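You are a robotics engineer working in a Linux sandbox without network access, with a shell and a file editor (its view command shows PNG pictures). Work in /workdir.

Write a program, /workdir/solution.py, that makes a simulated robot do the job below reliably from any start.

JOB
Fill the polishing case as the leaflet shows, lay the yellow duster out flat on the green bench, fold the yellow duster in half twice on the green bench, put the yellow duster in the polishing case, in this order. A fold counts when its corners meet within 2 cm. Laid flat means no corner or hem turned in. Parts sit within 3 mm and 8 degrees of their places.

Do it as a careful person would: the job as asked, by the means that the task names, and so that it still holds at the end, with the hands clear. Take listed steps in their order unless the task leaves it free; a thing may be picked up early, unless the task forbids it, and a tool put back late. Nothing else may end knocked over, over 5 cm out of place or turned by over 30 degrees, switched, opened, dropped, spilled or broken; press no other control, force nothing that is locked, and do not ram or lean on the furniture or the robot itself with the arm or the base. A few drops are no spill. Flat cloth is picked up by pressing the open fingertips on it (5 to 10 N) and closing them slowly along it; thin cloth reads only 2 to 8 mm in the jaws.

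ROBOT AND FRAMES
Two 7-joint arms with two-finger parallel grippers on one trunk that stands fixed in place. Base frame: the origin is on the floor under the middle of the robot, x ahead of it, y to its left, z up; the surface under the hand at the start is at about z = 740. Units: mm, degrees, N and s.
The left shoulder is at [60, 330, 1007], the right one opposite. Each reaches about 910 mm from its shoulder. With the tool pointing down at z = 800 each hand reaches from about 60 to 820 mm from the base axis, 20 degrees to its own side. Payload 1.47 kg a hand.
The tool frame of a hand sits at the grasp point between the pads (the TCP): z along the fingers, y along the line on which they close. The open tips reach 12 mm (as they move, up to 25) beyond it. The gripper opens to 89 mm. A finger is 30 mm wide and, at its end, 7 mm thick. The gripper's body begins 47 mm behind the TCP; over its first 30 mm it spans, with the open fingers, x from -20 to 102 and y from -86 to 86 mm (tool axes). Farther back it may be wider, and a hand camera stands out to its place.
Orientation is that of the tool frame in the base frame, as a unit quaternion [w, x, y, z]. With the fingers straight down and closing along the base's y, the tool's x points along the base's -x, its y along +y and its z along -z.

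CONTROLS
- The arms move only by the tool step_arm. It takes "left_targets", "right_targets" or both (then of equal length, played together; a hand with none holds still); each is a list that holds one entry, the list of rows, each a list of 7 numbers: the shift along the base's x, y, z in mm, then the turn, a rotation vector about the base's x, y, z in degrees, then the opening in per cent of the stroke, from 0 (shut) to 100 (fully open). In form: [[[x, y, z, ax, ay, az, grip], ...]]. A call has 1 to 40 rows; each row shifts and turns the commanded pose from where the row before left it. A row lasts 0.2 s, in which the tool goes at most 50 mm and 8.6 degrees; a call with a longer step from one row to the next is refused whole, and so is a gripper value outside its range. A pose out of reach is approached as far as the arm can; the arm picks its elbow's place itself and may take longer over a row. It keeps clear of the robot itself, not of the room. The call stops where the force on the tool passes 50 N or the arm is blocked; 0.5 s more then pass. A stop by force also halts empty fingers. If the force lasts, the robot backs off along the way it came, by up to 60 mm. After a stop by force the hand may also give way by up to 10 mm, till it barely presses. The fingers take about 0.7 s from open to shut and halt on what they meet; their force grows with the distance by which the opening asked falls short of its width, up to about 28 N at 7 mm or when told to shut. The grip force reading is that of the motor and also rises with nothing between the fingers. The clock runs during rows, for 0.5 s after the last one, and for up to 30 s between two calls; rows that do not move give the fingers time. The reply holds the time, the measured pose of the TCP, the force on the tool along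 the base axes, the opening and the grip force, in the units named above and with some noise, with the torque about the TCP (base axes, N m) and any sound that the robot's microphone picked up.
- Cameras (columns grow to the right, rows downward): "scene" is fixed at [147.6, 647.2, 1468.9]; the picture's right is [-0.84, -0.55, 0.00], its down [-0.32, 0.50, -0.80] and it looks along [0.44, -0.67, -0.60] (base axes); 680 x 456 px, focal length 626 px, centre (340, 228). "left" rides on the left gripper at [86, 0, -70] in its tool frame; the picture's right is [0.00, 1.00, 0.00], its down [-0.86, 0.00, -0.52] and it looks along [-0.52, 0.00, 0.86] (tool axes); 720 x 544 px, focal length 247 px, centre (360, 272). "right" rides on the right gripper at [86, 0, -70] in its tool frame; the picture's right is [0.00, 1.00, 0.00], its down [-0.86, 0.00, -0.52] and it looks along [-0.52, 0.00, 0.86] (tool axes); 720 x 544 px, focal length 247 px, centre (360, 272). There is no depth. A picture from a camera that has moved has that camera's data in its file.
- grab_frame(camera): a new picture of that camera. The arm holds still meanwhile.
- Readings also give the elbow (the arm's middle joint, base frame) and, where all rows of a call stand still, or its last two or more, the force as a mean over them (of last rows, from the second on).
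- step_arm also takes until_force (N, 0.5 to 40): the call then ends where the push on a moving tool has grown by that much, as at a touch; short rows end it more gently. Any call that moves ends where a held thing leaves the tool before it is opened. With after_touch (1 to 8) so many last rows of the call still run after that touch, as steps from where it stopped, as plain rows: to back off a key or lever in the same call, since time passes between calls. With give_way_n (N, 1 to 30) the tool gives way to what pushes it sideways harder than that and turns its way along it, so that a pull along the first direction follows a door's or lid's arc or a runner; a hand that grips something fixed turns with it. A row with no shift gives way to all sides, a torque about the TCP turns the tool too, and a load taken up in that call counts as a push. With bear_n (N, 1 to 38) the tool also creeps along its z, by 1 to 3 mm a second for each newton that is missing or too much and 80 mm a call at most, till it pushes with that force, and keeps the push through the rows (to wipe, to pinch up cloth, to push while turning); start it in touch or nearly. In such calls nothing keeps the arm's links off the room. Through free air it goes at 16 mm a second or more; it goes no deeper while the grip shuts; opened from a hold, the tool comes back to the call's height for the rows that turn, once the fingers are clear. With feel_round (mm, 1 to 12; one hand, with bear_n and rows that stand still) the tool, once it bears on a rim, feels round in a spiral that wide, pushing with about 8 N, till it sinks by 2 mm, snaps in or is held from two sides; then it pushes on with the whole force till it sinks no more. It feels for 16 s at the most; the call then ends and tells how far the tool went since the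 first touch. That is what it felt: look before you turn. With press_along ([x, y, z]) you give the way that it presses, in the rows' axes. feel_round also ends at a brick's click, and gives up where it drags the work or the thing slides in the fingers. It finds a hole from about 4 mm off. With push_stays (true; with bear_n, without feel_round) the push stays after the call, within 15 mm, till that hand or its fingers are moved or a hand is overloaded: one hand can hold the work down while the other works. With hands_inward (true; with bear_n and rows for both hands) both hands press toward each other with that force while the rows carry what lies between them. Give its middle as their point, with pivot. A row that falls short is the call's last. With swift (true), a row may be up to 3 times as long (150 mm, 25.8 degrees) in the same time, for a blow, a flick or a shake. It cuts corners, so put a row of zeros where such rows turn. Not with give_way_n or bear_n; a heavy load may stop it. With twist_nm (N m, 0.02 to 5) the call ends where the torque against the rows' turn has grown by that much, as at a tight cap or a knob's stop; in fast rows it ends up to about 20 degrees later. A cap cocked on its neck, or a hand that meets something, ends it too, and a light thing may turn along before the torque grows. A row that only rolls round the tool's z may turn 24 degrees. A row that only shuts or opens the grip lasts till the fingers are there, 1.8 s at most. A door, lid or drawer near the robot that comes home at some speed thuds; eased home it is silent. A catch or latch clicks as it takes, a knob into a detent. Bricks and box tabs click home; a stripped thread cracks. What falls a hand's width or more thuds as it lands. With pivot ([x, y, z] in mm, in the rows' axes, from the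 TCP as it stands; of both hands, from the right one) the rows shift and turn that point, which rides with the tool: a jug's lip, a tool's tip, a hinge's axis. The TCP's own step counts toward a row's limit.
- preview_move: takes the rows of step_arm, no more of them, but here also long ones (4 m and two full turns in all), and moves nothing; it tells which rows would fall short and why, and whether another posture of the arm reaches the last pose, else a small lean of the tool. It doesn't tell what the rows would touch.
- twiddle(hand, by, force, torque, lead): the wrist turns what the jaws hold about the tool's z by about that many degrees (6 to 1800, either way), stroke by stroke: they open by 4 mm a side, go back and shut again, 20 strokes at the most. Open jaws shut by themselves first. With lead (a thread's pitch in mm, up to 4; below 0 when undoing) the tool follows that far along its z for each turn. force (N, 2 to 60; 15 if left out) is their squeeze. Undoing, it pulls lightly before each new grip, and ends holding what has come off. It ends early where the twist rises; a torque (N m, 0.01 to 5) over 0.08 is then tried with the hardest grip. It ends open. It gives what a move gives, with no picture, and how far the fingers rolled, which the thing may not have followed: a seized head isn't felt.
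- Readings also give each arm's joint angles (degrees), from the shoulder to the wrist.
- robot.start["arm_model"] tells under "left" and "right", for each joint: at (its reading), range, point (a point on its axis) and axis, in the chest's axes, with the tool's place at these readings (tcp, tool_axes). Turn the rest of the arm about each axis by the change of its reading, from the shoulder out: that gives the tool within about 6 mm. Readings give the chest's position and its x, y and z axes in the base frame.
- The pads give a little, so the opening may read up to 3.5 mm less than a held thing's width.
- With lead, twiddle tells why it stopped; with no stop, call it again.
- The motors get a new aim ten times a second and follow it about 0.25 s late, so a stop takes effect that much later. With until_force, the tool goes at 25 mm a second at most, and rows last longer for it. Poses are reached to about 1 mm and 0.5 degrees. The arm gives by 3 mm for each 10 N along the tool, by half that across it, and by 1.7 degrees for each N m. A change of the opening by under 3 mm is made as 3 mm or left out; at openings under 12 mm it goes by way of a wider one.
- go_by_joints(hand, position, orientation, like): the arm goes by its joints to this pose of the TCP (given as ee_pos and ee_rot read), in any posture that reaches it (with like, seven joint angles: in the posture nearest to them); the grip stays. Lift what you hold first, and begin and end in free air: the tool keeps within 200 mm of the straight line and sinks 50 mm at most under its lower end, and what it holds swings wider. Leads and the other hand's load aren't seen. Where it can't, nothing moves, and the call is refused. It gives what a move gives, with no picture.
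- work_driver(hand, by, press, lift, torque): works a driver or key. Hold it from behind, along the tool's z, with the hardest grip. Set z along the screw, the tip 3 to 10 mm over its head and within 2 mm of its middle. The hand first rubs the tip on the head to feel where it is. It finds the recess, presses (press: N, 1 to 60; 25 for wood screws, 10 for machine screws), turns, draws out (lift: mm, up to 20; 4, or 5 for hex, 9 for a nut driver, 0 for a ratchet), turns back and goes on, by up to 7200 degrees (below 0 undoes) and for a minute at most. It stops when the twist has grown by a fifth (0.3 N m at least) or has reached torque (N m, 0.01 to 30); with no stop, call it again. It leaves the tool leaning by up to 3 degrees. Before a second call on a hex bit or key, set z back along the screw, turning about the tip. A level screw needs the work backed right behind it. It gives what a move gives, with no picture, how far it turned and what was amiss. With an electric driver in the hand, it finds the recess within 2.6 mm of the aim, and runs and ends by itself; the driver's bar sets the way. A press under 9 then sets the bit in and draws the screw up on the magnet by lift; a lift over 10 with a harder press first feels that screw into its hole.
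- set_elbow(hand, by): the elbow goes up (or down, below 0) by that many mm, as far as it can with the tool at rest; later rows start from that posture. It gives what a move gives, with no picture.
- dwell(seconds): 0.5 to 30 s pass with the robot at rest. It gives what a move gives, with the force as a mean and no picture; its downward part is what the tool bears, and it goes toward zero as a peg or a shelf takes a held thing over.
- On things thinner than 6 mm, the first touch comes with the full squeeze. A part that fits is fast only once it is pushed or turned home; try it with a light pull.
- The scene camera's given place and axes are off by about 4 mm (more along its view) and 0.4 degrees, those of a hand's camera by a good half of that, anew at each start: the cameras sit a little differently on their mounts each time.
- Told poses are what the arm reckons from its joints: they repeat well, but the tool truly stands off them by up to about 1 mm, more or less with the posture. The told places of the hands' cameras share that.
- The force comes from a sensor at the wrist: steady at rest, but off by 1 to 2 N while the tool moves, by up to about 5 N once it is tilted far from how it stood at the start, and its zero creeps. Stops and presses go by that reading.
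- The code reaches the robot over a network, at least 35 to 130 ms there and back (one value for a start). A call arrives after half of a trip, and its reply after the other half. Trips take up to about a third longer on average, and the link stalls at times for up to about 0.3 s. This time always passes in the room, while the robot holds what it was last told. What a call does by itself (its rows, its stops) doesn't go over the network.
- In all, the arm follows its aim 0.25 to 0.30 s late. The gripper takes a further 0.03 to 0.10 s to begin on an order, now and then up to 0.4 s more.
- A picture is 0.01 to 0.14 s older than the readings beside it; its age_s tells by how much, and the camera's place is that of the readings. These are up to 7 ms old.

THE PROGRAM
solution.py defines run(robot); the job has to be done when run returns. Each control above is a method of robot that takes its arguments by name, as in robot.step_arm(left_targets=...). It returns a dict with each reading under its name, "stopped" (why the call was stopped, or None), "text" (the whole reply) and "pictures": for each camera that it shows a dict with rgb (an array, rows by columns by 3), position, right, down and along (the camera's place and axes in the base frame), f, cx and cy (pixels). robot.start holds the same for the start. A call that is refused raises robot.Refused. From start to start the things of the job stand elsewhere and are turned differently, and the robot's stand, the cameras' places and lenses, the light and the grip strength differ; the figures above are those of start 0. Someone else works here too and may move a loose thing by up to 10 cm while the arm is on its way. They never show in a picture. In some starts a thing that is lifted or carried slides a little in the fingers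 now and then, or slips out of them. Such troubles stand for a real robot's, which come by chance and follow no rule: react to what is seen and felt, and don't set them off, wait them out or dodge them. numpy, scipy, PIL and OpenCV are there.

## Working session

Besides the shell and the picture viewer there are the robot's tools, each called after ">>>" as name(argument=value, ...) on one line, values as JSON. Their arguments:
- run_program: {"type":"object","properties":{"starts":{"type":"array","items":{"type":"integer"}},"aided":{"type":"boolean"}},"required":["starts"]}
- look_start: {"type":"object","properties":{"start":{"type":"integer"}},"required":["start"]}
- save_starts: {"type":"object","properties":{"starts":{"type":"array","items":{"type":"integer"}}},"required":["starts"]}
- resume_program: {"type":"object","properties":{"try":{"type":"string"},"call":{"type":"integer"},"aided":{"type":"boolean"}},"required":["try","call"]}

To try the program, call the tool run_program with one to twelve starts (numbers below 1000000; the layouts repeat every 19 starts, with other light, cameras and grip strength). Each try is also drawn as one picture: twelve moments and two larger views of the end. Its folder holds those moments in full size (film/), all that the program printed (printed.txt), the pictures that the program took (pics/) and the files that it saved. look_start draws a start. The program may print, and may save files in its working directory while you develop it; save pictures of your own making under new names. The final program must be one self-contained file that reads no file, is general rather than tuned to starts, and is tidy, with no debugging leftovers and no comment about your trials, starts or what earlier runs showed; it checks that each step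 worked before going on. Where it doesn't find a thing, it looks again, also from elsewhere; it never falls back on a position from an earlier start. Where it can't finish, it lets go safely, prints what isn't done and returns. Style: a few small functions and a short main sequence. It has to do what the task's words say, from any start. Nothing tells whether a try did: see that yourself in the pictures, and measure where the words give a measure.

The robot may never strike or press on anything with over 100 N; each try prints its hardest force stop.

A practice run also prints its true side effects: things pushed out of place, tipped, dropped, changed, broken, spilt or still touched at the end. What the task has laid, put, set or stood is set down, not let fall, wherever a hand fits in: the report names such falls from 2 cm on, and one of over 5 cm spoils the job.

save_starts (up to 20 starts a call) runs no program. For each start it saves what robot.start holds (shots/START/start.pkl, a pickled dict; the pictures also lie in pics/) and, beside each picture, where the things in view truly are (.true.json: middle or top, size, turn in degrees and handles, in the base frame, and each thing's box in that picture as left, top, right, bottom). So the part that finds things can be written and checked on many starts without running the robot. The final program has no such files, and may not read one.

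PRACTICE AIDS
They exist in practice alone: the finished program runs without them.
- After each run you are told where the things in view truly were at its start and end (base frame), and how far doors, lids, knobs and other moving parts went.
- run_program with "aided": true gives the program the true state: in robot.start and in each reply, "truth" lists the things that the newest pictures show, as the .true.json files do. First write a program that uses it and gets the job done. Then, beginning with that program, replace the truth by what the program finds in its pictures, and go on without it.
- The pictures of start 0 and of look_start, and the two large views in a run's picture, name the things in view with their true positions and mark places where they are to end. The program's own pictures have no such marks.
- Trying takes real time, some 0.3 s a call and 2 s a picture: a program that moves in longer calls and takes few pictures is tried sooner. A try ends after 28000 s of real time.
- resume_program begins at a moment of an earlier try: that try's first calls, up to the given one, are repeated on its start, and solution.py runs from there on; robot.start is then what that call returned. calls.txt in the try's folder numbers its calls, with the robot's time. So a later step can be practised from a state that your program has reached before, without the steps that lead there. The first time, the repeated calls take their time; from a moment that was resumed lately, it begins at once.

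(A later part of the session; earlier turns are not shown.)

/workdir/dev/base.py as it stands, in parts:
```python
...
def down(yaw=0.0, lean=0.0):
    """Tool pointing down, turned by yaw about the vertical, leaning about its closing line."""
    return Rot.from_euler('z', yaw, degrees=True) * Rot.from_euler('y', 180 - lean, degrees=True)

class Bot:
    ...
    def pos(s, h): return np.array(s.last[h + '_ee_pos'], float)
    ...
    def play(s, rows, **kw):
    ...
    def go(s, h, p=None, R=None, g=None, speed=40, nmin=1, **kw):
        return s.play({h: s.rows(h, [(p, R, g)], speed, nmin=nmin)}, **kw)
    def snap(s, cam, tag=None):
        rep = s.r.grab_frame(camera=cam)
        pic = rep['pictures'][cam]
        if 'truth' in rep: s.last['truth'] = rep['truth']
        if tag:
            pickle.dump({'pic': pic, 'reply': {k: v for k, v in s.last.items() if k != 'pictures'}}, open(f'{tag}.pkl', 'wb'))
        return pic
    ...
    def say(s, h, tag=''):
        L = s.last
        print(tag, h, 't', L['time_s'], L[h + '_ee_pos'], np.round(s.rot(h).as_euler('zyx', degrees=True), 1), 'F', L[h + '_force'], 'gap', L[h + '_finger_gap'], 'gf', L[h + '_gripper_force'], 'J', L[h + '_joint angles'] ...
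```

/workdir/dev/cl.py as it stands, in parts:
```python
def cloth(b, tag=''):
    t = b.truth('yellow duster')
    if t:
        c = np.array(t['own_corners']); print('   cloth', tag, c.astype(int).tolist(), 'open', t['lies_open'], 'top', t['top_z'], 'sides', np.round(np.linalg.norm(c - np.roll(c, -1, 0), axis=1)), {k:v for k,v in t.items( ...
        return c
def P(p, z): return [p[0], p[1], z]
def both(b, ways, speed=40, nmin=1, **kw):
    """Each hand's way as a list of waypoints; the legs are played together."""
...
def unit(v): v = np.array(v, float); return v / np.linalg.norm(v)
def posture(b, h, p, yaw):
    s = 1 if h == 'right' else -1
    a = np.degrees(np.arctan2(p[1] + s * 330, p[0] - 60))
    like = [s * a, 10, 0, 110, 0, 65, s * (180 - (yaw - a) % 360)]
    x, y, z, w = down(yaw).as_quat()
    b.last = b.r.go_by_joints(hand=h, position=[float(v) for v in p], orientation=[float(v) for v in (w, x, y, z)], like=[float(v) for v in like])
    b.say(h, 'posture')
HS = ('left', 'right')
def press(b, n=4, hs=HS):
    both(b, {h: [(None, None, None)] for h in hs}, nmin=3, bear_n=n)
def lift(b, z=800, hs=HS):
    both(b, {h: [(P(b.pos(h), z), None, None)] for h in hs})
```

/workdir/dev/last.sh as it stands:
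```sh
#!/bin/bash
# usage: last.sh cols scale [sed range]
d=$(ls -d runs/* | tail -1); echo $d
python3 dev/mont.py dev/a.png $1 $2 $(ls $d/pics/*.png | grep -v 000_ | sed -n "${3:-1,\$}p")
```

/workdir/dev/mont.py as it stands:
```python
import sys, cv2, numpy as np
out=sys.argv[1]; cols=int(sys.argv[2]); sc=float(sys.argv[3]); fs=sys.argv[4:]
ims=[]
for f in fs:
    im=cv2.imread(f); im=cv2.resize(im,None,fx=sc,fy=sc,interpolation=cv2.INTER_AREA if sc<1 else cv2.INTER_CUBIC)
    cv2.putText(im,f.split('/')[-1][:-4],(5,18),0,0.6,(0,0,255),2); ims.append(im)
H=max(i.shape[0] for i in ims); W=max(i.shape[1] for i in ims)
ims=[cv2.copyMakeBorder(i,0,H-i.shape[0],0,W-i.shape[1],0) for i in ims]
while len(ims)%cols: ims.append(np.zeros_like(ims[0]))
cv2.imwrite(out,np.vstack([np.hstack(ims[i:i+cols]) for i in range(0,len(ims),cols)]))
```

```bash
cd /workdir; cut -c1-420 $(ls -d runs/* | tail -1)/printed.txt | grep -v '^posture'
```

```text
 left t 12.6 [450.3, 309.8, 900.4] [-90.3  -0.2 170.2] F [0.0, 0.1, 0.4] gap 53.6 gf 0.0 J [-8.5, -9.6, 6.7, 139.1, 13.9, 51.8, 79.5]
 right t 12.6 [450.1, -69.9, 899.4] [ 8.98e+01  1.00e-01 -1.70e+02] F [0.1, -0.3, -0.1] gap 54.0 gf 0.1 J [34.4, 1.3, -3.8, 128.8, 12.2, 45.4, 112.1]
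PREVIEW [450 120] 90 0 [-0. -0. -1.] every row is in reach
PREVIEW [450 120] 90 8 [-0.   -0.14 -0.99] every row is in reach
PREVIEW [450 120] 90 15 [-0.   -0.26 -0.97] every row is in reach
PREVIEW [450 120] 90 22 [-0.   -0.37 -0.93] every row is in reach
 left t 20.3 [358.7, 271.4, 900.2] [-134.7    6.9  172.9] F [0.2, -0.4, 0.0] gap 53.6 gf 0.1 J [-5.8, -35.8, 14.0, 161.4, 19.7, 47.5, 128.6]
 right t 20.3 [542.4, -33.7, 900.2] [  45.3   -7.1 -172.9] F [-0.2, 0.2, 0.0] gap 54.0 gf 0.1 J [30.4, 24.0, -2.7, 96.1, 11.9, 63.4, 67.0]
PREVIEW [450 120] 135 0 [ 0. -0. -1.] every row is in reach
PREVIEW [450 120] 135 8 [ 0.1  -0.1  -0.99] every row is in reach
PREVIEW [450 120] 135 15 [ 0.18 -0.18 -0.97] every row is in reach
PREVIEW [450 120] 135 22 [ 0.26 -0.26 -0.93] every row is in reach
 left t 34.1 [320.9, 180.7, 900.1] [ 179.9    9.9 -180. ] F [-0.3, -0.2, -0.4] gap 53.6 gf 0.1 J [25.6, -36.8, 7.8, 162.9, -0.9, 45.2, -147.1]
 right t 34.1 [580.0, 58.5, 901.3] [ -0.   -9.8 179.9] F [0.0, 0.3, -0.5] gap 54.0 gf 0.1 J [31.0, 49.7, 7.5, 53.6, 0.0, 84.9, 36.2]
PREVIEW [450 120] 180 0 [ 0.  0. -1.] every row is in reach
PREVIEW [450 120] 180 8 [ 0.14  0.   -0.99] every row is in reach
PREVIEW [450 120] 180 15 [ 0.26  0.   -0.97] right hand would fall short: row 4 (row 4: the arm is stretched; short by 19.0 mm and 1.0 degrees; another posture of the arm reaches the last pose)
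PREVIEW [450 120] 180 22 [ 0.37  0.   -0.93] right hand would fall short: row 3, 4 (row 3: the arm is stretched; short by 34.0 mm and 3.0 degrees; another posture of the arm reaches the last pose)
 left t 49.4 [450.3, 410.0, 899.9] [-9.010e+01  1.000e-01  1.699e+02] F [0.2, -0.5, 0.3] gap 53.6 gf 0.0 J [-15.0, -6.5, -1.3, 135.6, 11.9, 54.2, 66.6]
 right t 49.4 [451.3, 29.5, 900.8] [  90.    -0.5 -170.3] F [0.0, -0.4, -0.2] gap 54.0 gf 0.0 J [28.0, 12.0, 12.7, 115.6, 6.9, 47.0, 125.8]
PREVIEW [450 220] 90 0 [-0. -0. -1.] every row is in reach
PREVIEW [450 220] 90 8 [-0.   -0.14 -0.99] every row is in reach
PREVIEW [450 220] 90 15 [-0.   -0.26 -0.97] every row is in reach
PREVIEW [450 220] 90 22 [-0.   -0.37 -0.93] every row is in reach
 left t 58.0 [357.8, 371.2, 900.2] [-134.5    7.   172.7] F [0.0, -0.3, -0.1] gap 53.6 gf 0.1 J [-17.0, -34.0, 4.1, 160.3, 14.5, 49.2, 112.3]
 right t 58.0 [541.4, 67.7, 900.3] [  45.5   -6.8 -172.7] F [-0.1, 0.3, -0.3] gap 54.0 gf 0.0 J [28.1, 35.0, 11.1, 80.2, 4.0, 66.4, 80.7]
PREVIEW [450 220] 135 0 [ 0. -0. -1.] every row is in reach
PREVIEW [450 220] 135 8 [ 0.1  -0.1  -0.99] every row is in reach
PREVIEW [450 220] 135 15 [ 0.18 -0.18 -0.97] every row is in reach
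PREVIEW [450 220] 135 22 [ 0.26 -0.26 -0.93] every row is in reach
 left t 71.2 [333.1, 291.0, 904.2] [ 177.8    9.1 -179.9] F [0.0, -0.2, -0.2] gap 53.6 gf 0.1 J [14.9, -45.0, -6.2, 166.7, -8.0, 49.5, -162.9]
 right t 71.2 [570.5, 116.2, 905.9] [ 1.000e-01 -8.600e+00  1.799e+02] F [-0.3, 0.8, -0.6] gap 54.0 gf 0.0 J [37.6, 67.0, 7.8, 21.8, -1.5, 97.9, 41.0]
PREVIEW [450 220] 180 0 [ 0.  0. -1.] right hand would fall short: row 2, 3, 4 (row 2: the arm is stretched; short by 31.0 mm and 1.0 degrees; another posture of the arm reaches the last pose)
PREVIEW [450 220] 180 8 [ 0.14  0.   -0.99] right hand would fall short: row 1, 2, 3, 4 (row 1: the arm is stretched; short by 21.0 mm and 0.0 degrees; another posture of the arm reaches the last pose)
PREVIEW [450 220] 180 15 [ 0.26  0.   -0.97] right hand would fall short: row 1, 2, 3, 4 (row 1: the arm is stretched; short by 37.0 mm and 1.0 degrees; no clear posture reaches the last pose from here; it does with the tool turned by [10.0, -11.0, -3.0] degrees about the base axes)
PREVIEW [450 220] 180 22 [ 0.37  0.   -0.93] right hand would fall short: row 1, 2, 3, 4 (row 1: the arm is stretched; short by 38.0 mm and 3.0 degrees; no clear posture reaches the last pose from here; it does with the tool turned by [28.0, 0.0, -11.0] degrees about the base axes)
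```

```bash
cd /workdir; cat > dev/e8.py <<'EOF'
def run(robot):
    b = Bot(robot)
    posture(b, 'left', [450, 400, 950], 270); posture(b, 'right', [500, -200, 950], 90)
    for mid, ang, leans, d0, d1 in (([500, 120], 90, (0, 8, 14), 110, 40), ([500, 120], 0, (0, 8), 170, 110), ([500, 120], 15, (0,), 170, 110)):
        e = np.array([np.cos(np.radians(ang)), np.sin(np.radians(ang))]); mid = np.array(mid)
        yl, yr = (ang + 180) % 360, ang
        for lean in leans:
            both(b, {'left': [(P(mid + e * d0 + [0, 50], 850), down(yl, lean), 60), (P(mid + e * d0, 850), None, None)], 'right': [(P(mid - e * d0 - [0, 50], 850), down(yr, lean), 60), (P(mid - e * d0, 850), None, None)]})
            both(b, {'left': [(P(mid + e * d1, 850), None, 60)], 'right': [(P(mid - e * d1, 850), None, 60)]}, speed=5, until_force=5)
            print('RES', ang, lean, np.linalg.norm(b.pos('left') - b.pos('right')), b.last['text'].split('\n')[-1]); b.say('left'); b.say('right')
            b.snap('scene')
EOF
cat dev/base.py dev/cl.py dev/e8.py > solution.py
```

```text
(no output)
```

>>> run_program(starts=[10], aided=true)

```text
start 10: the program ran to its end; ended at 37 s after 20 calls; force stops 0; side effects: none; picture: runs/013_start10/film.png
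truly, at the start (base frame, mm): white compound bar middle [389.0, -192.0, 783.0], turned 29.0 degrees; red compound bar middle [354.0, -256.0, 783.0], turned 15.0 degrees; blue compound bar middle [380.0, -301.0, 783.0], turned 96.0 degrees; hard buffing wheel middle [382.0, -417.0, 762.0], turned -64.0 degrees; yellow duster middle [710.0, 309.0, 753.0], its own corners [[599.0, 231.0, 741.0], [816.0, 241.0, 741.0], [808.0, 397.0, 741.0], [607.0, 391.0, 741.0]], 39% lying open; green bench top [695.0, -192.0, 740.0], turned -90.0 degrees; polishing case top [534.0, -217.0, 758.0], turned -90.0 degrees; polishing board middle [492.0, -265.0, 746.0], turned -90.0 degrees; polishing case middle [534.0, -265.0, 779.0], turned -90.0 degrees
truly, at the end (base frame, mm): white compound bar middle [389.0, -192.0, 783.0], turned 29.0 degrees; red compound bar middle [354.0, -256.0, 783.0], turned 15.0 degrees; blue compound bar middle [380.0, -301.0, 783.0], turned 96.0 degrees; hard buffing wheel middle [382.0, -417.0, 762.0], turned -64.0 degrees; yellow duster middle [710.0, 309.0, 753.0], its own corners [[599.0, 231.0, 741.0], [816.0, 241.0, 741.0], [808.0, 397.0, 741.0], [607.0, 391.0, 741.0]], 39% lying open; green bench top [695.0, -192.0, 740.0], turned -90.0 degrees; polishing case top [534.0, -217.0, 758.0], turned -90.0 degrees; polishing board middle [492.0, -265.0, 746.0], turned -90.0 degrees; polishing case middle [534.0, -265.0, 779.0], turned -90.0 degrees; polishing leaflet middle [807.0, -256.0, 873.0], turned -90.0 degrees
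w lies on the row's line, as far along as the tool got
 left t 16.1 [500.6, 175.1, 849.8] [ -89.8   -0.3 -180. ] F [0.2, 0.9, -0.2] gap 53.6 gf 0.1 J [2.9, 9.4, 16.7, 126.8, -3.8, 44.5, 112.1]
 right t 16.1 [499.7, 65.8, 850.6] [  89.8    0.2 -179.5] F [-0.3, -0.4, 0.2] gap 53.6 gf 0.0 J [41.5, 29.8, 0.5, 96.1, 0.1, 53.7, 131.7]
STOP stopped in row 15 (right hand): the force on the tool changed by as much as was asked (hand on the other arm); the commanded pose now lies on the row's line, as far along as the tool got
RES 90 8 86.3072418745959 stopped in row 15 (right hand): the force on the tool changed by as much as was asked (hand on the other arm); the commanded pose now lies on the row's line, as far along as the tool got
 left t 21.6 [499.7, 162.6, 849.7] [-90.2   0.3 172.1] F [-0.6, -0.2, 0.2] gap 53.6 gf 0.0 J [1.5, 8.4, 17.0, 129.0, 7.7, 40.5, 102.7]
 right t 21.6 [500.2, 76.3, 850.7] [ 9.020e+01  1.000e-01 -1.723e+02] F [0.3, 0.2, 0.0] gap 53.6 gf 0.0 J [38.8, 28.2, 2.5, 100.1, 6.3, 46.8, 127.0]
RES 90 14 78.71321363024127 chest axes: [[1.0, 0.0, 0.0], [0.0, 1.0, 0.0], [0.0, 0.0, 1.0]]
 left t 26.9 [499.7, 159.5, 850.8] [-8.950e+01 -1.000e-01  1.662e+02] F [-0.5, 0.2, 0.2] gap 53.6 gf 0.1 J [0.2, 8.0, 16.8, 130.0, 17.2, 39.6, 93.3]
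 right t 26.9 [500.9, 80.8, 850.0] [  90.    -0.2 -166.2] F [-0.2, 0.0, 0.1] gap 53.6 gf 0.0 J [35.9, 27.0, 4.8, 103.7, 12.9, 41.3, 120.9]
RES 0 0 315.35551366671876 chest axes: [[1.0, 0.0, 0.0], [0.0, 1.0, 0.0], [0.0, 0.0, 1.0]]
 left t 30.8 [652.6, 166.4, 849.3] [ -7.8  -0.9 179. ] F [0.0, 0.1, 0.0] gap 53.6 gf 0.1 J [0.0, 36.6, 19.5, 87.4, -12.0, 58.7, 30.1]
 right t 30.8 [351.9, 71.4, 851.2] [ 168.7    1.3 -178.5] F [0.2, 0.3, 0.1] gap 53.6 gf 0.0 J [123.2, 85.9, -100.8, 115.8, 82.9, 96.4, 175.4]
RES 0 8 320.2630325217071 chest axes: [[1.0, 0.0, 0.0], [0.0, 1.0, 0.0], [0.0, 0.0, 1.0]]
 left t 32.5 [658.3, 164.5, 850.0] [ -3.9  -4.3 179.3] F [-0.2, 0.3, -0.3] gap 53.6 gf 0.1 J [0.6, 40.8, 19.9, 79.9, -12.0, 65.6, 25.7]
 right t 32.5 [351.9, 71.3, 851.1] [ 168.7    1.4 -178.6] F [0.1, 0.1, 0.3] gap 53.6 gf 0.0 J [123.2, 86.0, -100.8, 115.8, 82.9, 96.4, 175.4]
RES 15 0 220.0469268133504 chest axes: [[1.0, 0.0, 0.0], [0.0, 1.0, 0.0], [0.0, 0.0, 1.0]]
 left t 37.2 [606.5, 148.9, 850.2] [-14.8  -0.3 179.7] F [0.2, 0.0, -0.2] gap 53.6 gf 0.0 J [2.4, 28.6, 18.5, 99.7, -10.4, 53.6, 39.8]
 right t 37.2 [394.1, 91.4, 849.4] [165.1  -0.2 180. ] F [0.2, 0.1, -0.3] gap 53.6 gf 0.0 J [113.4, 80.5, -96.1, 104.1, 79.3, 93.7, 173.5]
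```

```bash
cd /workdir; cut -c1-420 $(ls -d runs/* | tail -1)/printed.txt | grep -v '^posture' | head -9; dev/last.sh 3 0.9
```

```text
STOP stopped in row 13 (left hand): the force on the tool changed by as much as was asked (hand on the other arm); the commanded pose now lies on the row's line, as far along as the tool got
RES 90 0 109.30663291859281 stopped in row 13 (left hand): the force on the tool changed by as much as was asked (hand on the other arm); the commanded pose now lies on the row's line, as far along as the tool got
 left t 16.1 [500.6, 175.1, 849.8] [ -89.8   -0.3 -180. ] F [0.2, 0.9, -0.2] gap 53.6 gf 0.1 J [2.9, 9.4, 16.7, 126.8, -3.8, 44.5, 112.1]
 right t 16.1 [499.7, 65.8, 850.6] [  89.8    0.2 -179.5] F [-0.3, -0.4, 0.2] gap 53.6 gf 0.0 J [41.5, 29.8, 0.5, 96.1, 0.1, 53.7, 131.7]
STOP stopped in row 15 (right hand): the force on the tool changed by as much as was asked (hand on the other arm); the commanded pose now lies on the row's line, as far along as the tool got
RES 90 8 86.3072418745959 stopped in row 15 (right hand): the force on the tool changed by as much as was asked (hand on the other arm); the commanded pose now lies on the row's line, as far along as the tool got
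 left t 21.6 [499.7, 162.6, 849.7] [-90.2   0.3 172.1] F [-0.6, -0.2, 0.2] gap 53.6 gf 0.0 J [1.5, 8.4, 17.0, 129.0, 7.7, 40.5, 102.7]
 right t 21.6 [500.2, 76.3, 850.7] [ 9.020e+01  1.000e-01 -1.723e+02] F [0.3, 0.2, 0.0] gap 53.6 gf 0.0 J [38.8, 28.2, 2.5, 100.1, 6.3, 46.8, 127.0]
RES 90 14 78.71321363024127 chest axes: [[1.0, 0.0, 0.0], [0.0, 1.0, 0.0], [0.0, 0.0, 1.0]]
runs/013_start10
```

View /workdir/dev/a.png

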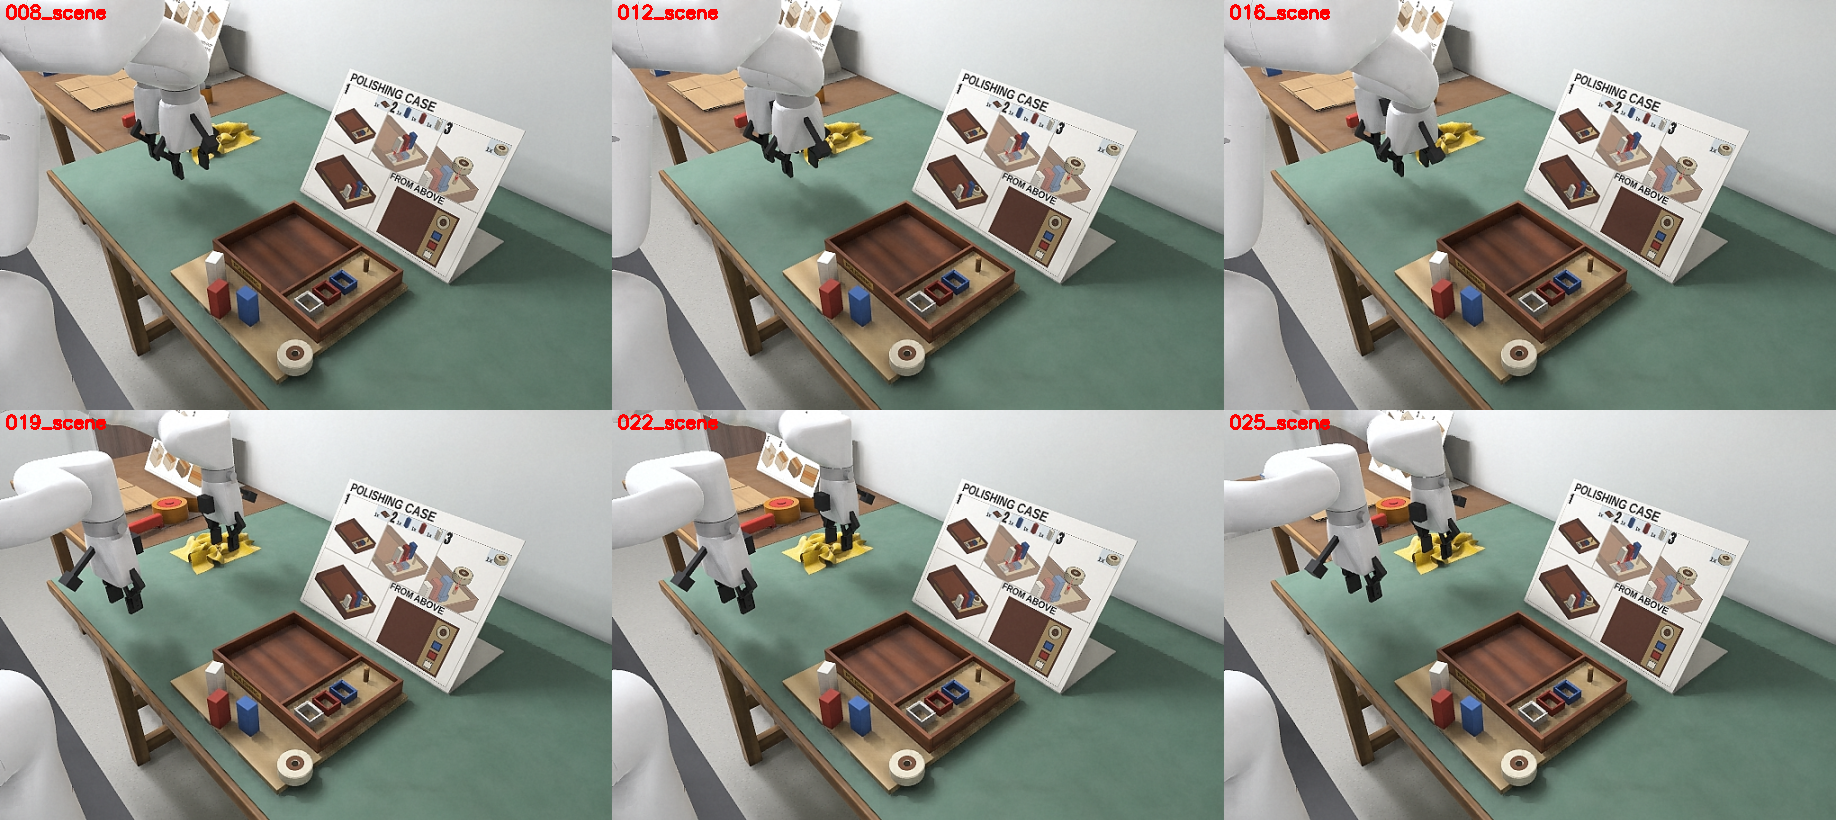

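```bash
cd /workdir; cat >> dev/cl.py <<'EOF'
def dirv(a): return np.array([np.cos(np.radians(a)), np.sin(np.radians(a))])
def pair(mid, ang, half, z, lean=0, g=None):
    e = dirv(ang)
    return {'left': (P(mid + e * half, z), down(ang + 180, lean), g), 'right': (P(mid - e * half, z), down(ang, lean), g)}
def pairs(b, ps, **kw): return both(b, {h: [p[h] for p in ps] for h in HS}, **kw)
def turn(b, h, y0, y1, p):
    n = int(abs(y1 - y0) // 80) + 1; p0 = b.pos(h)
    both(b, {h: [(p0 + (np.array(p) - p0) * k / n, down(y0 + (y1 - y0) * k / n), None) for k in range(1, n + 1)]})
def fold(b, pl, pr, G, lean, centre, ang2, sgn, zend=782):
    mid = (pl + pr) / 2; half = np.linalg.norm(pl - pr) / 2; ang = np.degrees(np.arctan2(*(pl - pr)[::-1]))
    pairs(b, [pair(mid, ang, half + 30, 850, lean, G / .888), pair(mid, ang, half, 800, lean), pair(mid, ang, half, 768, lean)])
    press(b, 7); b.say('left'); b.say('right')
    both(b, {h: [(None, None, 0)] for h in HS}, nmin=5, bear_n=7); b.say('left'); b.say('right'); b.snap('left'); b.snap('right'); cloth(b, 'pinched')
    d = sgn * dirv(ang2 + 90); s = centre - d * 100
    pairs(b, [pair(mid, ang, half, 900, lean), pair(s, ang2, half, 900, lean)], speed=20); b.snap('right'); cloth(b, 'hang')
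    pairs(b, [pair(s + d * 30, ang2, half, 885, lean), pair(s + d * 100, ang2, half, 815, lean), pair(s + d * 150, ang2, half, zend, lean)], speed=15)
    b.say('left'); b.say('right'); b.snap('left'); b.snap('right'); cloth(b, 'laid')
    both(b, {h: [(None, None, 55)] for h in HS}, nmin=1)
    pairs(b, [pair(s + d * 160, ang2, half + 10, 840, lean), pair(s + d * 160, ang2, 200, 920, lean)])
EOF
cat > dev/e9.py <<'EOF'
def run(robot):
    b = Bot(robot)
    b.snap('left'); c = cloth(b)
    pl, pr = (c[2, :2] + c[3, :2]) / 2 + [0, -18], (c[0, :2] + c[1, :2]) / 2 + [0, 18]
    b.go('left', P(pl, 900))
    centre = np.array([520., 130])
    fold(b, pl, pr, 50, 0, centre, 60, 1)
    b.go('left', P(centre + [0, 40], 980), down(270)); b.snap('left'); c = cloth(b, 'fold1')
    hem = c[:, :2].mean(0); e = unit((c[2] + c[3] - c[0] - c[1])[:2]); n = np.array([-e[1], e[0]])
    pr, pl = hem + n * 18, hem + n * 128
    ang = np.degrees(np.arctan2(n[1], n[0]))
    turn(b, 'left', 270, ang + 180 - 360, P(pl + n * 100 + [0, 100], 900)); turn(b, 'right', 60, ang, P(pr - n * 100, 900))
    b.say('left'); b.say('right')
EOF
cat dev/base.py dev/cl.py dev/e9.py > solution.py
```

```text
(no output)
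```

>>> resume_program(try="runs/006_start9", call=20, aided=true)

```text
start 9: the program ran to its end; ended at 77 s after 18 calls; force stops 0; side effects: none; picture: runs/014_start9/film.png
truly, at the start (base frame, mm): white compound bar middle [448.0, -257.0, 783.0], turned -87.0 degrees; red compound bar middle [393.0, -157.0, 783.0], turned -35.0 degrees; blue compound bar middle [405.0, -292.0, 783.0], turned -54.0 degrees; hard buffing wheel middle [395.0, -387.0, 762.0], turned -78.0 degrees; yellow duster middle [701.0, 299.0, 753.0], its own corners [[593.0, 216.0, 741.0], [810.0, 234.0, 741.0], [796.0, 390.0, 741.0], [596.0, 377.0, 741.0]], 40% lying open; green bench top [745.0, -192.0, 740.0], turned -90.0 degrees; polishing case top [584.0, -217.0, 758.0], turned -90.0 degrees; polishing board middle [542.0, -265.0, 746.0], turned -90.0 degrees; polishing case middle [584.0, -265.0, 779.0], turned -90.0 degrees
truly, at the end (base frame, mm): white compound bar middle [448.0, -257.0, 783.0], turned -87.0 degrees; red compound bar middle [393.0, -157.0, 783.0], turned -35.0 degrees; blue compound bar middle [405.0, -292.0, 783.0], turned -54.0 degrees; hard buffing wheel middle [395.0, -387.0, 762.0], turned -78.0 degrees; yellow duster middle [527.0, 132.0, 742.0], its own corners [[508.0, -41.0, 741.0], [515.0, -34.0, 741.0], [663.0, 228.0, 742.0], [655.0, 224.0, 741.0]], 54% lying open; polishing case top [584.0, -217.0, 758.0], turned -90.0 degrees; polishing leaflet middle [885.0, -139.0, 873.0], turned -107.0 degrees; polishing board middle [542.0, -265.0, 746.0], turned -90.0 degrees; polishing case middle [584.0, -265.0, 779.0], turned -90.0 degrees
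   cloth  [[384, -32, 741], [683, -30, 741], [687, 272, 741], [391, 266, 741]] open 1.0 top 745.0 sides [299. 302. 296. 298.] {}
 left t 44.0 [539.9, 250.4, 763.4] [-88.5  -0.  179.7] F [-1.6, 0.5, 6.4] gap 50.4 gf 1.6 J [16.6, 22.8, -7.2, 124.9, 5.7, 32.5, 93.7]
 right t 44.0 [534.8, -11.5, 764.0] [ 91.3   0.2 180. ] F [-1.5, -1.7, 7.6] gap 50.4 gf 1.6 J [32.7, 35.1, 1.3, 103.6, -1.2, 41.3, 126.0]
 left t 51.6 [540.7, 250.4, 765.1] [-88.5   0.5 179.8] F [-1.2, -0.2, 8.1] gap 2.4 gf 14.4 J [16.8, 22.5, -7.3, 125.1, 5.6, 32.2, 93.9]
 right t 51.6 [534.9, -10.9, 766.0] [  91.5    0.2 -179.9] F [0.4, -0.3, 6.7] gap 2.4 gf 7.4 J [32.7, 34.8, 1.3, 103.7, -1.2, 41.3, 126.1]
   cloth pinched [[406, -34, 741], [661, -30, 741], [670, 273, 741], [414, 269, 741]] open 0.9 top 760.0 sides [255. 303. 256. 303.] {}
   cloth hang [[508, -42, 741], [535, -45, 741], [685, 213, 743], [673, 211, 741]] open 0.11 top 890.0 sides [ 27. 298.  12. 302.] {}
 left t 60.1 [542.3, 269.1, 782.4] [-5.970e+01  1.000e-01  1.798e+02] F [-0.5, -0.4, 0.0] gap 2.0 gf 14.0 J [12.0, 20.0, -4.8, 124.9, 3.2, 35.1, 64.6]
 right t 60.1 [410.5, 39.8, 781.7] [120.1  -0.2 179.9] F [0.2, -0.3, -0.1] gap 2.4 gf 7.5 J [46.6, 23.6, 0.0, 119.2, 0.1, 37.4, 166.6]
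   cloth laid [[508, -41, 741], [515, -34, 741], [663, 228, 742], [655, 224, 741]] open 0.49 top 777.0 sides [ 10. 301.   9. 303.] {}
   cloth fold1 [[508, -41, 741], [515, -34, 741], [663, 228, 742], [655, 224, 741]] open 0.54 top 758.0 sides [ 10. 301.   9. 303.] {}
 left t 76.9 [388.2, 306.3, 899.3] [-150.6    0.2  179.9] F [-0.1, -0.2, -0.1] gap 48.8 gf 0.1 J [63.0, -40.0, -55.5, 148.7, -36.9, 62.0, -175.3]
 right t 76.9 [657.0, 53.5, 899.5] [ 2.9e+01 -1.0e-01 -1.8e+02] F [-0.1, 0.2, -0.3] gap 48.4 gf 0.1 J [31.6, 67.1, 5.5, 23.6, -4.9, 89.4, 62.7]
```

```bash
cd /workdir; python3 - <<'EOF'
s=open('dev/cl.py').read()
s=s.replace("'right': (P(mid - e * half, z), down(ang, lean), g)}","'right': (P(mid - e * half, z), down(ang + (0 if lean else 180), lean), g)}")
s=s.replace("pair(mid, ang, half, 900, lean), pair(s, ang2, half, 900, lean)","pair(mid, ang, half, 910, lean), *[pair(mid + (s - mid) * k / 4, ang + (ang2 - ang) * k / 4, half, 910, lean) for k in (1, 2, 3, 4)]")
open('dev/cl.py','w').write(s)
EOF
cat > dev/e9.py <<'EOF'
def run(robot):
    b = Bot(robot)
    b.snap('left'); c = cloth(b)
    pl, pr = (c[2, :2] + c[3, :2]) / 2 + [0, -18], (c[0, :2] + c[1, :2]) / 2 + [0, 18]
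    b.go('left', P(pl, 900))
    turn(b, 'right', 90, 270, P(pr - [0, 50], 900))
    centre = np.array([540., 100])
    fold(b, pl, pr, 50, 0, centre, 25, 1)
    both(b, {'right': [([450, -150, 930], None, None)]})
    b.go('left', P(centre + [0, 40], 980), down(270)); b.snap('left'); c = cloth(b, 'fold1')
    hem = c[:, :2].mean(0); e = unit((c[2] + c[3] - c[0] - c[1])[:2]); n = np.array([-e[1], e[0]])
    pr, pl = hem + n * 17, hem + n * 131
    ang = np.degrees(np.arctan2(n[1], n[0]))
    turn(b, 'left', 270, ang + 180, P(pl + n * 100, 900)); turn(b, 'right', 205, ang, P(pr - n * 100, 900))
    b.say('left'); b.say('right')
    fold(b, pl, pr, 55, 6, np.array([480., 60]), 90, 1, 785)
    b.snap('left'); b.snap('right'); c = cloth(b, 'fold2')
EOF
cat dev/base.py dev/cl.py dev/e9.py > solution.py
```

```text
(no output)
```

>>> resume_program(try="runs/006_start9", call=20, aided=true)

```text
start 9: the program ran to its end; ended at 110 s after 34 calls; force stops 0; side effects: none; picture: runs/015_start9/film.png
truly, at the start (base frame, mm): white compound bar middle [448.0, -257.0, 783.0], turned -87.0 degrees; red compound bar middle [393.0, -157.0, 783.0], turned -35.0 degrees; blue compound bar middle [405.0, -292.0, 783.0], turned -54.0 degrees; hard buffing wheel middle [395.0, -387.0, 762.0], turned -78.0 degrees; yellow duster middle [701.0, 299.0, 753.0], its own corners [[593.0, 216.0, 741.0], [810.0, 234.0, 741.0], [796.0, 390.0, 741.0], [596.0, 377.0, 741.0]], 40% lying open; green bench top [745.0, -192.0, 740.0], turned -90.0 degrees; polishing case top [584.0, -217.0, 758.0], turned -90.0 degrees; polishing board middle [542.0, -265.0, 746.0], turned -90.0 degrees; polishing case middle [584.0, -265.0, 779.0], turned -90.0 degrees
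truly, at the end (base frame, mm): white compound bar middle [448.0, -257.0, 783.0], turned -87.0 degrees; red compound bar middle [393.0, -157.0, 783.0], turned -35.0 degrees; blue compound bar middle [405.0, -292.0, 783.0], turned -54.0 degrees; hard buffing wheel middle [395.0, -387.0, 762.0], turned -78.0 degrees; yellow duster middle [486.0, 76.0, 749.0], its own corners [[547.0, 33.0, 746.0], [537.0, 3.0, 741.0], [561.0, -18.0, 741.0], [599.0, 125.0, 741.0]], 34% lying open; green bench top [745.0, -192.0, 740.0], turned -90.0 degrees; polishing case top [584.0, -217.0, 758.0], turned -90.0 degrees; polishing board middle [542.0, -265.0, 746.0], turned -90.0 degrees; polishing case middle [584.0, -265.0, 779.0], turned -90.0 degrees
5]
   cloth pinched [[406, -34, 741], [661, -30, 741], [670, 273, 741], [414, 269, 741]] open 0.9 top 760.0 sides [255. 303. 256. 303.] {}
   cloth hang [[443, -56, 745], [455, -58, 750], [727, 68, 754], [716, 75, 752]] open 0.1 top 901.0 sides [ 13. 300.  13. 303.] {}
 left t 72.8 [638.7, 200.6, 781.1] [-2.500e+01  1.000e-01  1.799e+02] F [-0.3, -0.1, 0.1] gap 2.0 gf 12.0 J [10.9, 36.6, 2.0, 97.6, -1.7, 45.6, 38.6]
 right t 72.8 [399.0, 89.2, 782.1] [-24.8  -0.2 180. ] F [-0.2, -0.1, -0.2] gap 2.0 gf 17.0 J [38.1, 28.7, 13.7, 111.8, -9.8, 40.7, 32.9]
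   cloth laid [[434, -32, 741], [439, -30, 742], [713, 96, 742], [705, 100, 741]] open 0.49 top 776.0 sides [  5. 302.   9. 301.] {}
   cloth fold1 [[434, -31, 741], [439, -30, 742], [713, 96, 742], [705, 100, 741]] open 0.54 top 759.0 sides [  5. 302.   9. 301.] {}
 left t 87.1 [473.6, 242.2, 899.9] [-1.151e+02  1.000e-01 -1.796e+02] F [-0.2, -0.3, 0.1] gap 48.4 gf 0.2 J [19.8, -3.9, -7.6, 133.0, -1.1, 50.9, 128.0]
 right t 87.1 [609.3, -40.6, 900.6] [ 6.510e+01 -1.000e-01  1.799e+02] F [0.2, -0.3, -0.1] gap 48.4 gf 0.0 J [30.0, 32.8, -2.9, 82.7, 1.6, 64.6, 92.0]
 left t 91.0 [518.5, 151.2, 763.4] [-115.1    2.3  174.5] F [-0.2, -0.5, 5.6] gap 55.2 gf 1.1 J [22.8, 22.0, -2.3, 127.3, 11.6, 27.1, 125.9]
 right t 91.0 [566.1, 50.8, 764.3] [  64.9   -1.8 -174.3] F [-0.7, -0.2, 6.8] gap 55.2 gf 1.2 J [34.5, 44.7, 1.1, 87.0, 6.8, 46.8, 95.5]
 left t 98.7 [518.9, 151.1, 766.5] [-115.5    2.7  174.5] F [-1.0, -0.6, 7.6] gap 2.8 gf 7.6 J [23.1, 21.5, -2.6, 127.4, 11.4, 27.2, 126.4]
 right t 98.7 [566.7, 51.0, 767.4] [  64.5   -2.  -174.1] F [-0.7, 0.0, 7.5] gap 2.4 gf 6.3 J [34.2, 44.4, 1.3, 87.0, 7.0, 47.1, 94.8]
   cloth pinched [[448, -14, 741], [457, -6, 742], [691, 97, 741], [688, 146, 741]] open 0.47 top 762.0 sides [ 12. 256.  49. 288.] {}
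   cloth hang [[544, 41, 741], [560, 10, 750], [586, -13, 748], [608, 139, 741]] open 0.13 top 901.0 sides [ 36.  35. 154. 117.] {}
 left t 106.5 [430.4, 118.2, 785.4] [-8.980e+01  1.000e-01  1.742e+02] F [-0.1, -1.0, 0.2] gap 2.8 gf 7.8 J [26.9, 9.8, 1.7, 140.4, 10.5, 27.4, 109.1]
 right t 106.5 [430.1, 3.4, 784.9] [  89.8   -0.3 -174.3] F [0.2, 0.5, 0.4] gap 2.4 gf 5.2 J [42.9, 20.0, -1.9, 125.3, 9.7, 31.6, 122.7]
   cloth laid [[544, 33, 747], [537, 3, 741], [559, -18, 741], [598, 124, 741]] open 0.31 top 780.0 sides [ 31.  30. 147. 106.] {}
   cloth fold2 [[547, 33, 746], [537, 3, 741], [561, -18, 741], [599, 125, 741]] open 0.34 top 773.0 sides [ 32.  32. 148. 106.] {}
```

```bash
cd /workdir; d=$(ls -d runs/* | tail -1); grep cloth $d/printed.txt; tail -32 $d/calls.txt | tr '\n' ';'; dev/last.sh 4 0.65 '8,$'
```

```text
   cloth  [[384, -32, 741], [683, -30, 741], [687, 272, 741], [391, 266, 741]] open 1.0 top 745.0 sides [299. 302. 296. 298.] {}
   cloth pinched [[406, -34, 741], [661, -30, 741], [670, 273, 741], [414, 269, 741]] open 0.9 top 760.0 sides [255. 303. 256. 303.] {}
   cloth hang [[443, -56, 745], [455, -58, 750], [727, 68, 754], [716, 75, 752]] open 0.1 top 901.0 sides [ 13. 300.  13. 303.] {}
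   cloth laid [[434, -32, 741], [439, -30, 742], [713, 96, 742], [705, 100, 741]] open 0.49 top 776.0 sides [  5. 302.   9. 301.] {}
   cloth fold1 [[434, -31, 741], [439, -30, 742], [713, 96, 742], [705, 100, 741]] open 0.54 top 759.0 sides [  5. 302.   9. 301.] {}
   cloth pinched [[448, -14, 741], [457, -6, 742], [691, 97, 741], [688, 146, 741]] open 0.47 top 762.0 sides [ 12. 256.  49. 288.] {}
   cloth hang [[544, 41, 741], [560, 10, 750], [586, -13, 748], [608, 139, 741]] open 0.13 top 901.0 sides [ 36.  35. 154. 117.] {}
   cloth laid [[544, 33, 747], [537, 3, 741], [559, -18, 741], [598, 124, 741]] open 0.31 top 780.0 sides [ 31.  30. 147. 106.] {}
   cloth fold2 [[547, 33, 746], [537, 3, 741], [561, -18, 741], [599, 125, 741]] open 0.34 top 773.0 sides [ 32.  32. 148. 106.] {}
23 46.9 s step_arm;24 48.7 s step_arm;25 49.9 s step_arm;26 62.2 s step_arm;27 62.3 s grab_frame;28 62.4 s grab_frame;29 68.5 s step_arm;30 68.6 s grab_frame;31 72.8 s step_arm;32 73.0 s grab_frame;33 73.1 s grab_frame;34 74.3 s step_arm;35 76.8 s step_arm;36 78.8 s step_arm;37 82.1 s step_arm;38 82.2 s grab_frame;39 83.9 s step_arm;40 87.1 s step_arm;41 89.1 s step_arm;42 91.0 s step_arm;43 98.7 s step_arm;44 98.8 s grab_frame;45 98.9 s grab_frame;46 102.1 s step_arm;47 102.2 s grab_frame;48 106.5 s step_arm;49 106.6 s grab_frame;50 106.7 s grab_frame;51 108.0 s step_arm;52 110.0 s step_arm;53 110.1 s grab_frame;54 110.2 s grab_frame;runs/015_start9
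```

View /workdir/dev/a.png

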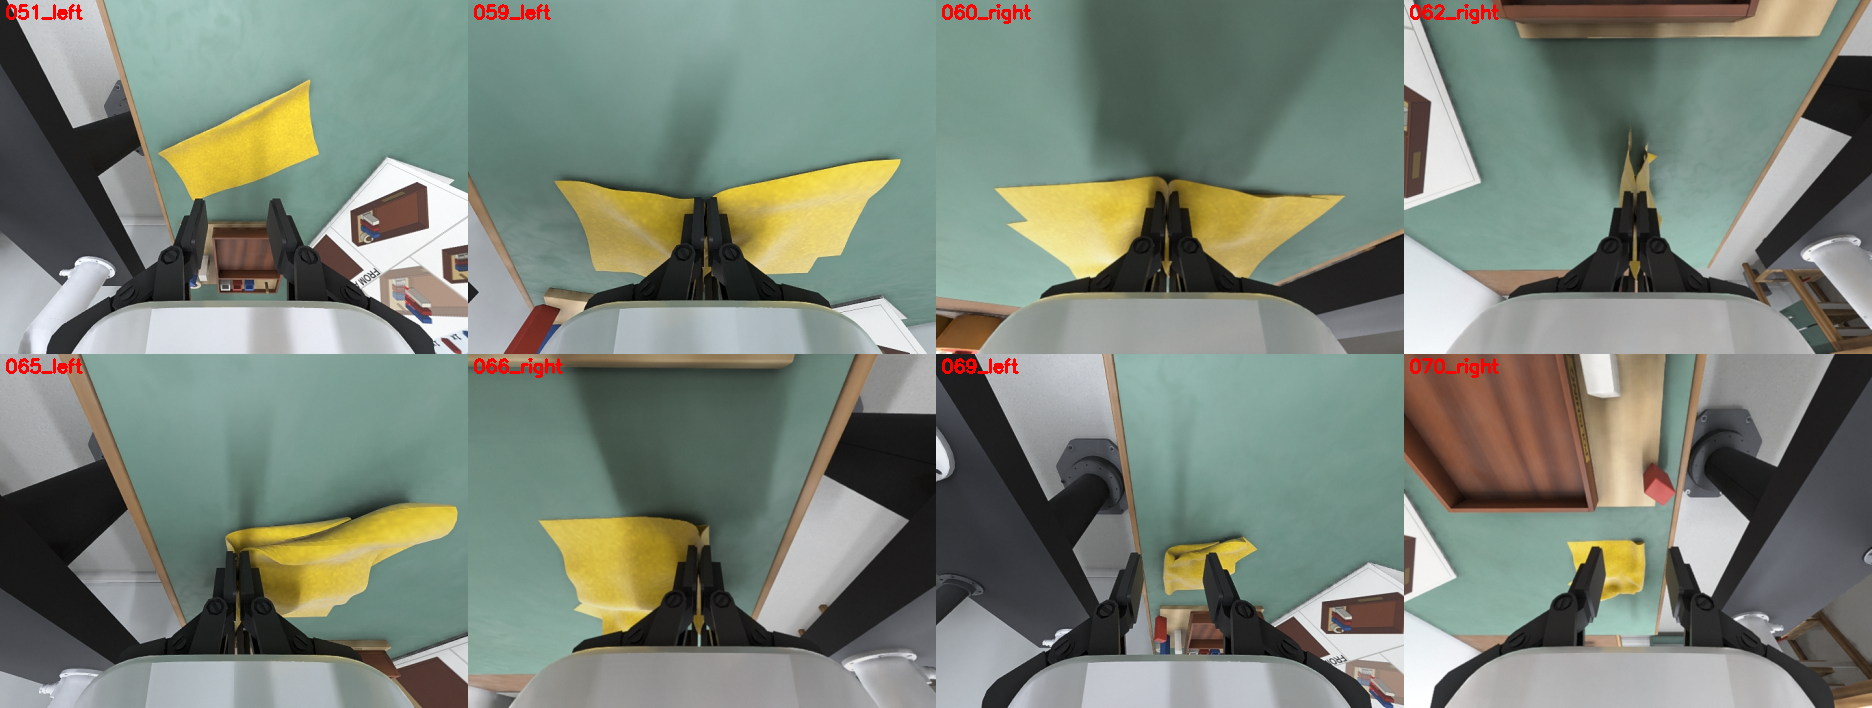

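```bash
cd /workdir; cat >> dev/cl.py <<'EOF'
def jaws(b, g, n, force, hs=HS):
    """Move the jaws in n rows of 0.2 s while bearing."""
    rows = {}
    for h in hs:
        g0 = b.grip[h]; b.grip[h] = g
        rows[h] = [[0.3 * (-1) ** k, 0, 0, 0, 0, 0, float(g0 + (g - g0) * (k + 1) / n)] for k in range(n)] + [[0, 0, 0, 0, 0, 0, float(g)]]
    return b.play(rows, bear_n=force)
EOF
cat > dev/e10.py <<'EOF'
def run(robot):
    b = Bot(robot)
    b.snap('left'); c = cloth(b, 'fold1')
    hem = c[:, :2].mean(0); e = unit((c[2] + c[3] - c[0] - c[1])[:2]); n = np.array([-e[1], e[0]])
    ang = np.degrees(np.arctan2(n[1], n[0]))
    for G, F, lean, nrows in ((80, 10, 3, 12), (80, 5, 3, 12), (80, 16, 3, 12), (65, 10, 3, 10), (80, 10, 3, 3)):
        mid = hem + n * 75; half = 57
        pairs(b, [pair(mid, ang, half, 820, lean, G / .888), pair(mid, ang, half, 762, lean)])
        press(b, F); t = b.last['time_s']
        jaws(b, 0, nrows, F); print('TRIAL', G, F, lean, nrows, 'gaps', b.last['left_finger_gap'], b.last['right_finger_gap'], 'gf', b.last['left_gripper_force'], b.last['right_gripper_force'], b.last['left_force'], b.last['right_force'], b.last['time_s'] - t)
        b.snap('right'); cloth(b, 'pinched')
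        jaws(b, G / .888, nrows, F); lift(b, 800); b.snap('right'); c = cloth(b, 'undone')
EOF
cat dev/base.py dev/cl.py dev/e10.py > solution.py
```

```text
(no output)
```

>>> resume_program(try="runs/015_start9", call=40, aided=true)

```text
start 9: the program ran to its end; ended at 298 s after 36 calls; force stops 0; side effects: none; picture: runs/016_start9/film.png
truly, at the start (base frame, mm): white compound bar middle [448.0, -257.0, 783.0], turned -87.0 degrees; red compound bar middle [393.0, -157.0, 783.0], turned -35.0 degrees; blue compound bar middle [405.0, -292.0, 783.0], turned -54.0 degrees; hard buffing wheel middle [395.0, -387.0, 762.0], turned -78.0 degrees; yellow duster middle [701.0, 299.0, 753.0], its own corners [[593.0, 216.0, 741.0], [810.0, 234.0, 741.0], [796.0, 390.0, 741.0], [596.0, 377.0, 741.0]], 40% lying open; green bench top [745.0, -192.0, 740.0], turned -90.0 degrees; polishing case top [584.0, -217.0, 758.0], turned -90.0 degrees; polishing board middle [542.0, -265.0, 746.0], turned -90.0 degrees; polishing case middle [584.0, -265.0, 779.0], turned -90.0 degrees
truly, at the end (base frame, mm): red compound bar middle [393.0, -157.0, 783.0], turned -35.0 degrees; blue compound bar middle [405.0, -292.0, 783.0], turned -54.0 degrees; hard buffing wheel middle [395.0, -387.0, 762.0], turned -78.0 degrees; yellow duster middle [551.0, 99.0, 747.0], its own corners [[451.0, -9.0, 741.0], [466.0, -5.0, 742.0], [684.0, 61.0, 741.0], [679.0, 95.0, 741.0]], 42% lying open; green bench top [745.0, -192.0, 740.0], turned -90.0 degrees; polishing board middle [542.0, -265.0, 746.0], turned -90.0 degrees; polishing case middle [584.0, -265.0, 779.0], turned -90.0 degrees; polishing leaflet middle [885.0, -139.0, 873.0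], turned -107.0 degrees
   cloth fold1 [[434, -31, 741], [439, -30, 742], [713, 96, 742], [705, 100, 741]] open 0.54 top 759.0 sides [  5. 302.   9. 301.] {}
TRIAL 80 10 3 12 gaps 3.2 7.2 gf 26.3 4.5 [-0.4, -1.0, 9.8] [-0.2, 0.0, 10.7] 14.900000000000006
   cloth pinched [[471, -18, 741], [476, -12, 742], [680, 85, 742], [672, 92, 741]] open 0.4 top 771.0 sides [  8. 226.  11. 229.] {}
STOP stopped in row 2 (right hand): the held thing left the tool; the commanded pose is now the measured one
   cloth undone [[431, -32, 741], [439, -27, 742], [707, 94, 742], [698, 103, 741]] open 0.52 top 761.0 sides [  9. 294.  13. 299.] {}
TRIAL 80 5 3 12 gaps 2.8 6.4 gf 28.2 5.0 [1.3, -0.6, 3.6] [-0.4, -0.1, 5.4] 10.499999999999986
   cloth pinched [[464, -20, 741], [473, -14, 742], [678, 85, 741], [669, 96, 741]] open 0.41 top 778.0 sides [ 11. 228.  14. 236.] {}
   cloth undone [[431, -31, 741], [441, -26, 742], [702, 94, 741], [692, 106, 741]] open 0.51 top 761.0 sides [ 11. 287.  16. 295.] {}
TRIAL 80 16 3 12 gaps 73.2 74.8 gf 7.8 7.6 [-1.3, -0.7, 15.8] [-1.1, -2.1, 15.8] 51.900000000000006
   cloth pinched [[463, -12, 741], [476, -6, 742], [673, 78, 741], [665, 100, 741]] open 0.38 top 777.0 sides [ 14. 214.  23. 231.] {}
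STOP stopped in row 2 (left hand): the held thing left the tool; the commanded pose is now the measured one
   cloth undone [[452, -12, 741], [467, -7, 742], [680, 83, 741], [670, 104, 741]] open 0.42 top 775.0 sides [ 16. 231.  23. 247.] {}
TRIAL 65 10 3 10 gaps 4.8 3.2 gf 5.4 27.4 [-0.4, -0.8, 10.0] [-0.1, 0.4, 11.0] 9.5
   cloth pinched [[482, 0, 741], [496, 6, 741], [661, 53, 741], [653, 83, 741]] open 0.33 top 786.0 sides [ 15. 172.  31. 190.] {}
STOP stopped in row 1 (right hand): the held thing left the tool; the commanded pose is now the measured one
   cloth undone [[451, -12, 741], [467, -7, 741], [685, 64, 741], [675, 92, 741]] open 0.42 top 778.0 sides [ 17. 229.  30. 247.] {}
TRIAL 80 10 3 3 gaps 6.4 3.6 gf 22.2 27.7 [-0.9, -2.4, 9.8] [-1.6, -0.3, 10.7] 3.8000000000000114
   cloth pinched [[489, 0, 741], [504, 9, 742], [652, 43, 741], [652, 80, 741]] open 0.32 top 793.0 sides [ 18. 152.  37. 182.] {}
STOP stopped in row 2 (left hand): the held thing left the tool; the commanded pose is now the measured one
   cloth undone [[451, -9, 741], [466, -5, 742], [684, 61, 741], [679, 95, 741]] open 0.42 top 777.0 sides [ 16. 228.  34. 251.] {}
```

```bash
cd /workdir; dev/last.sh 3 0.8 '3,8'
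```

```text
runs/016_start9
```

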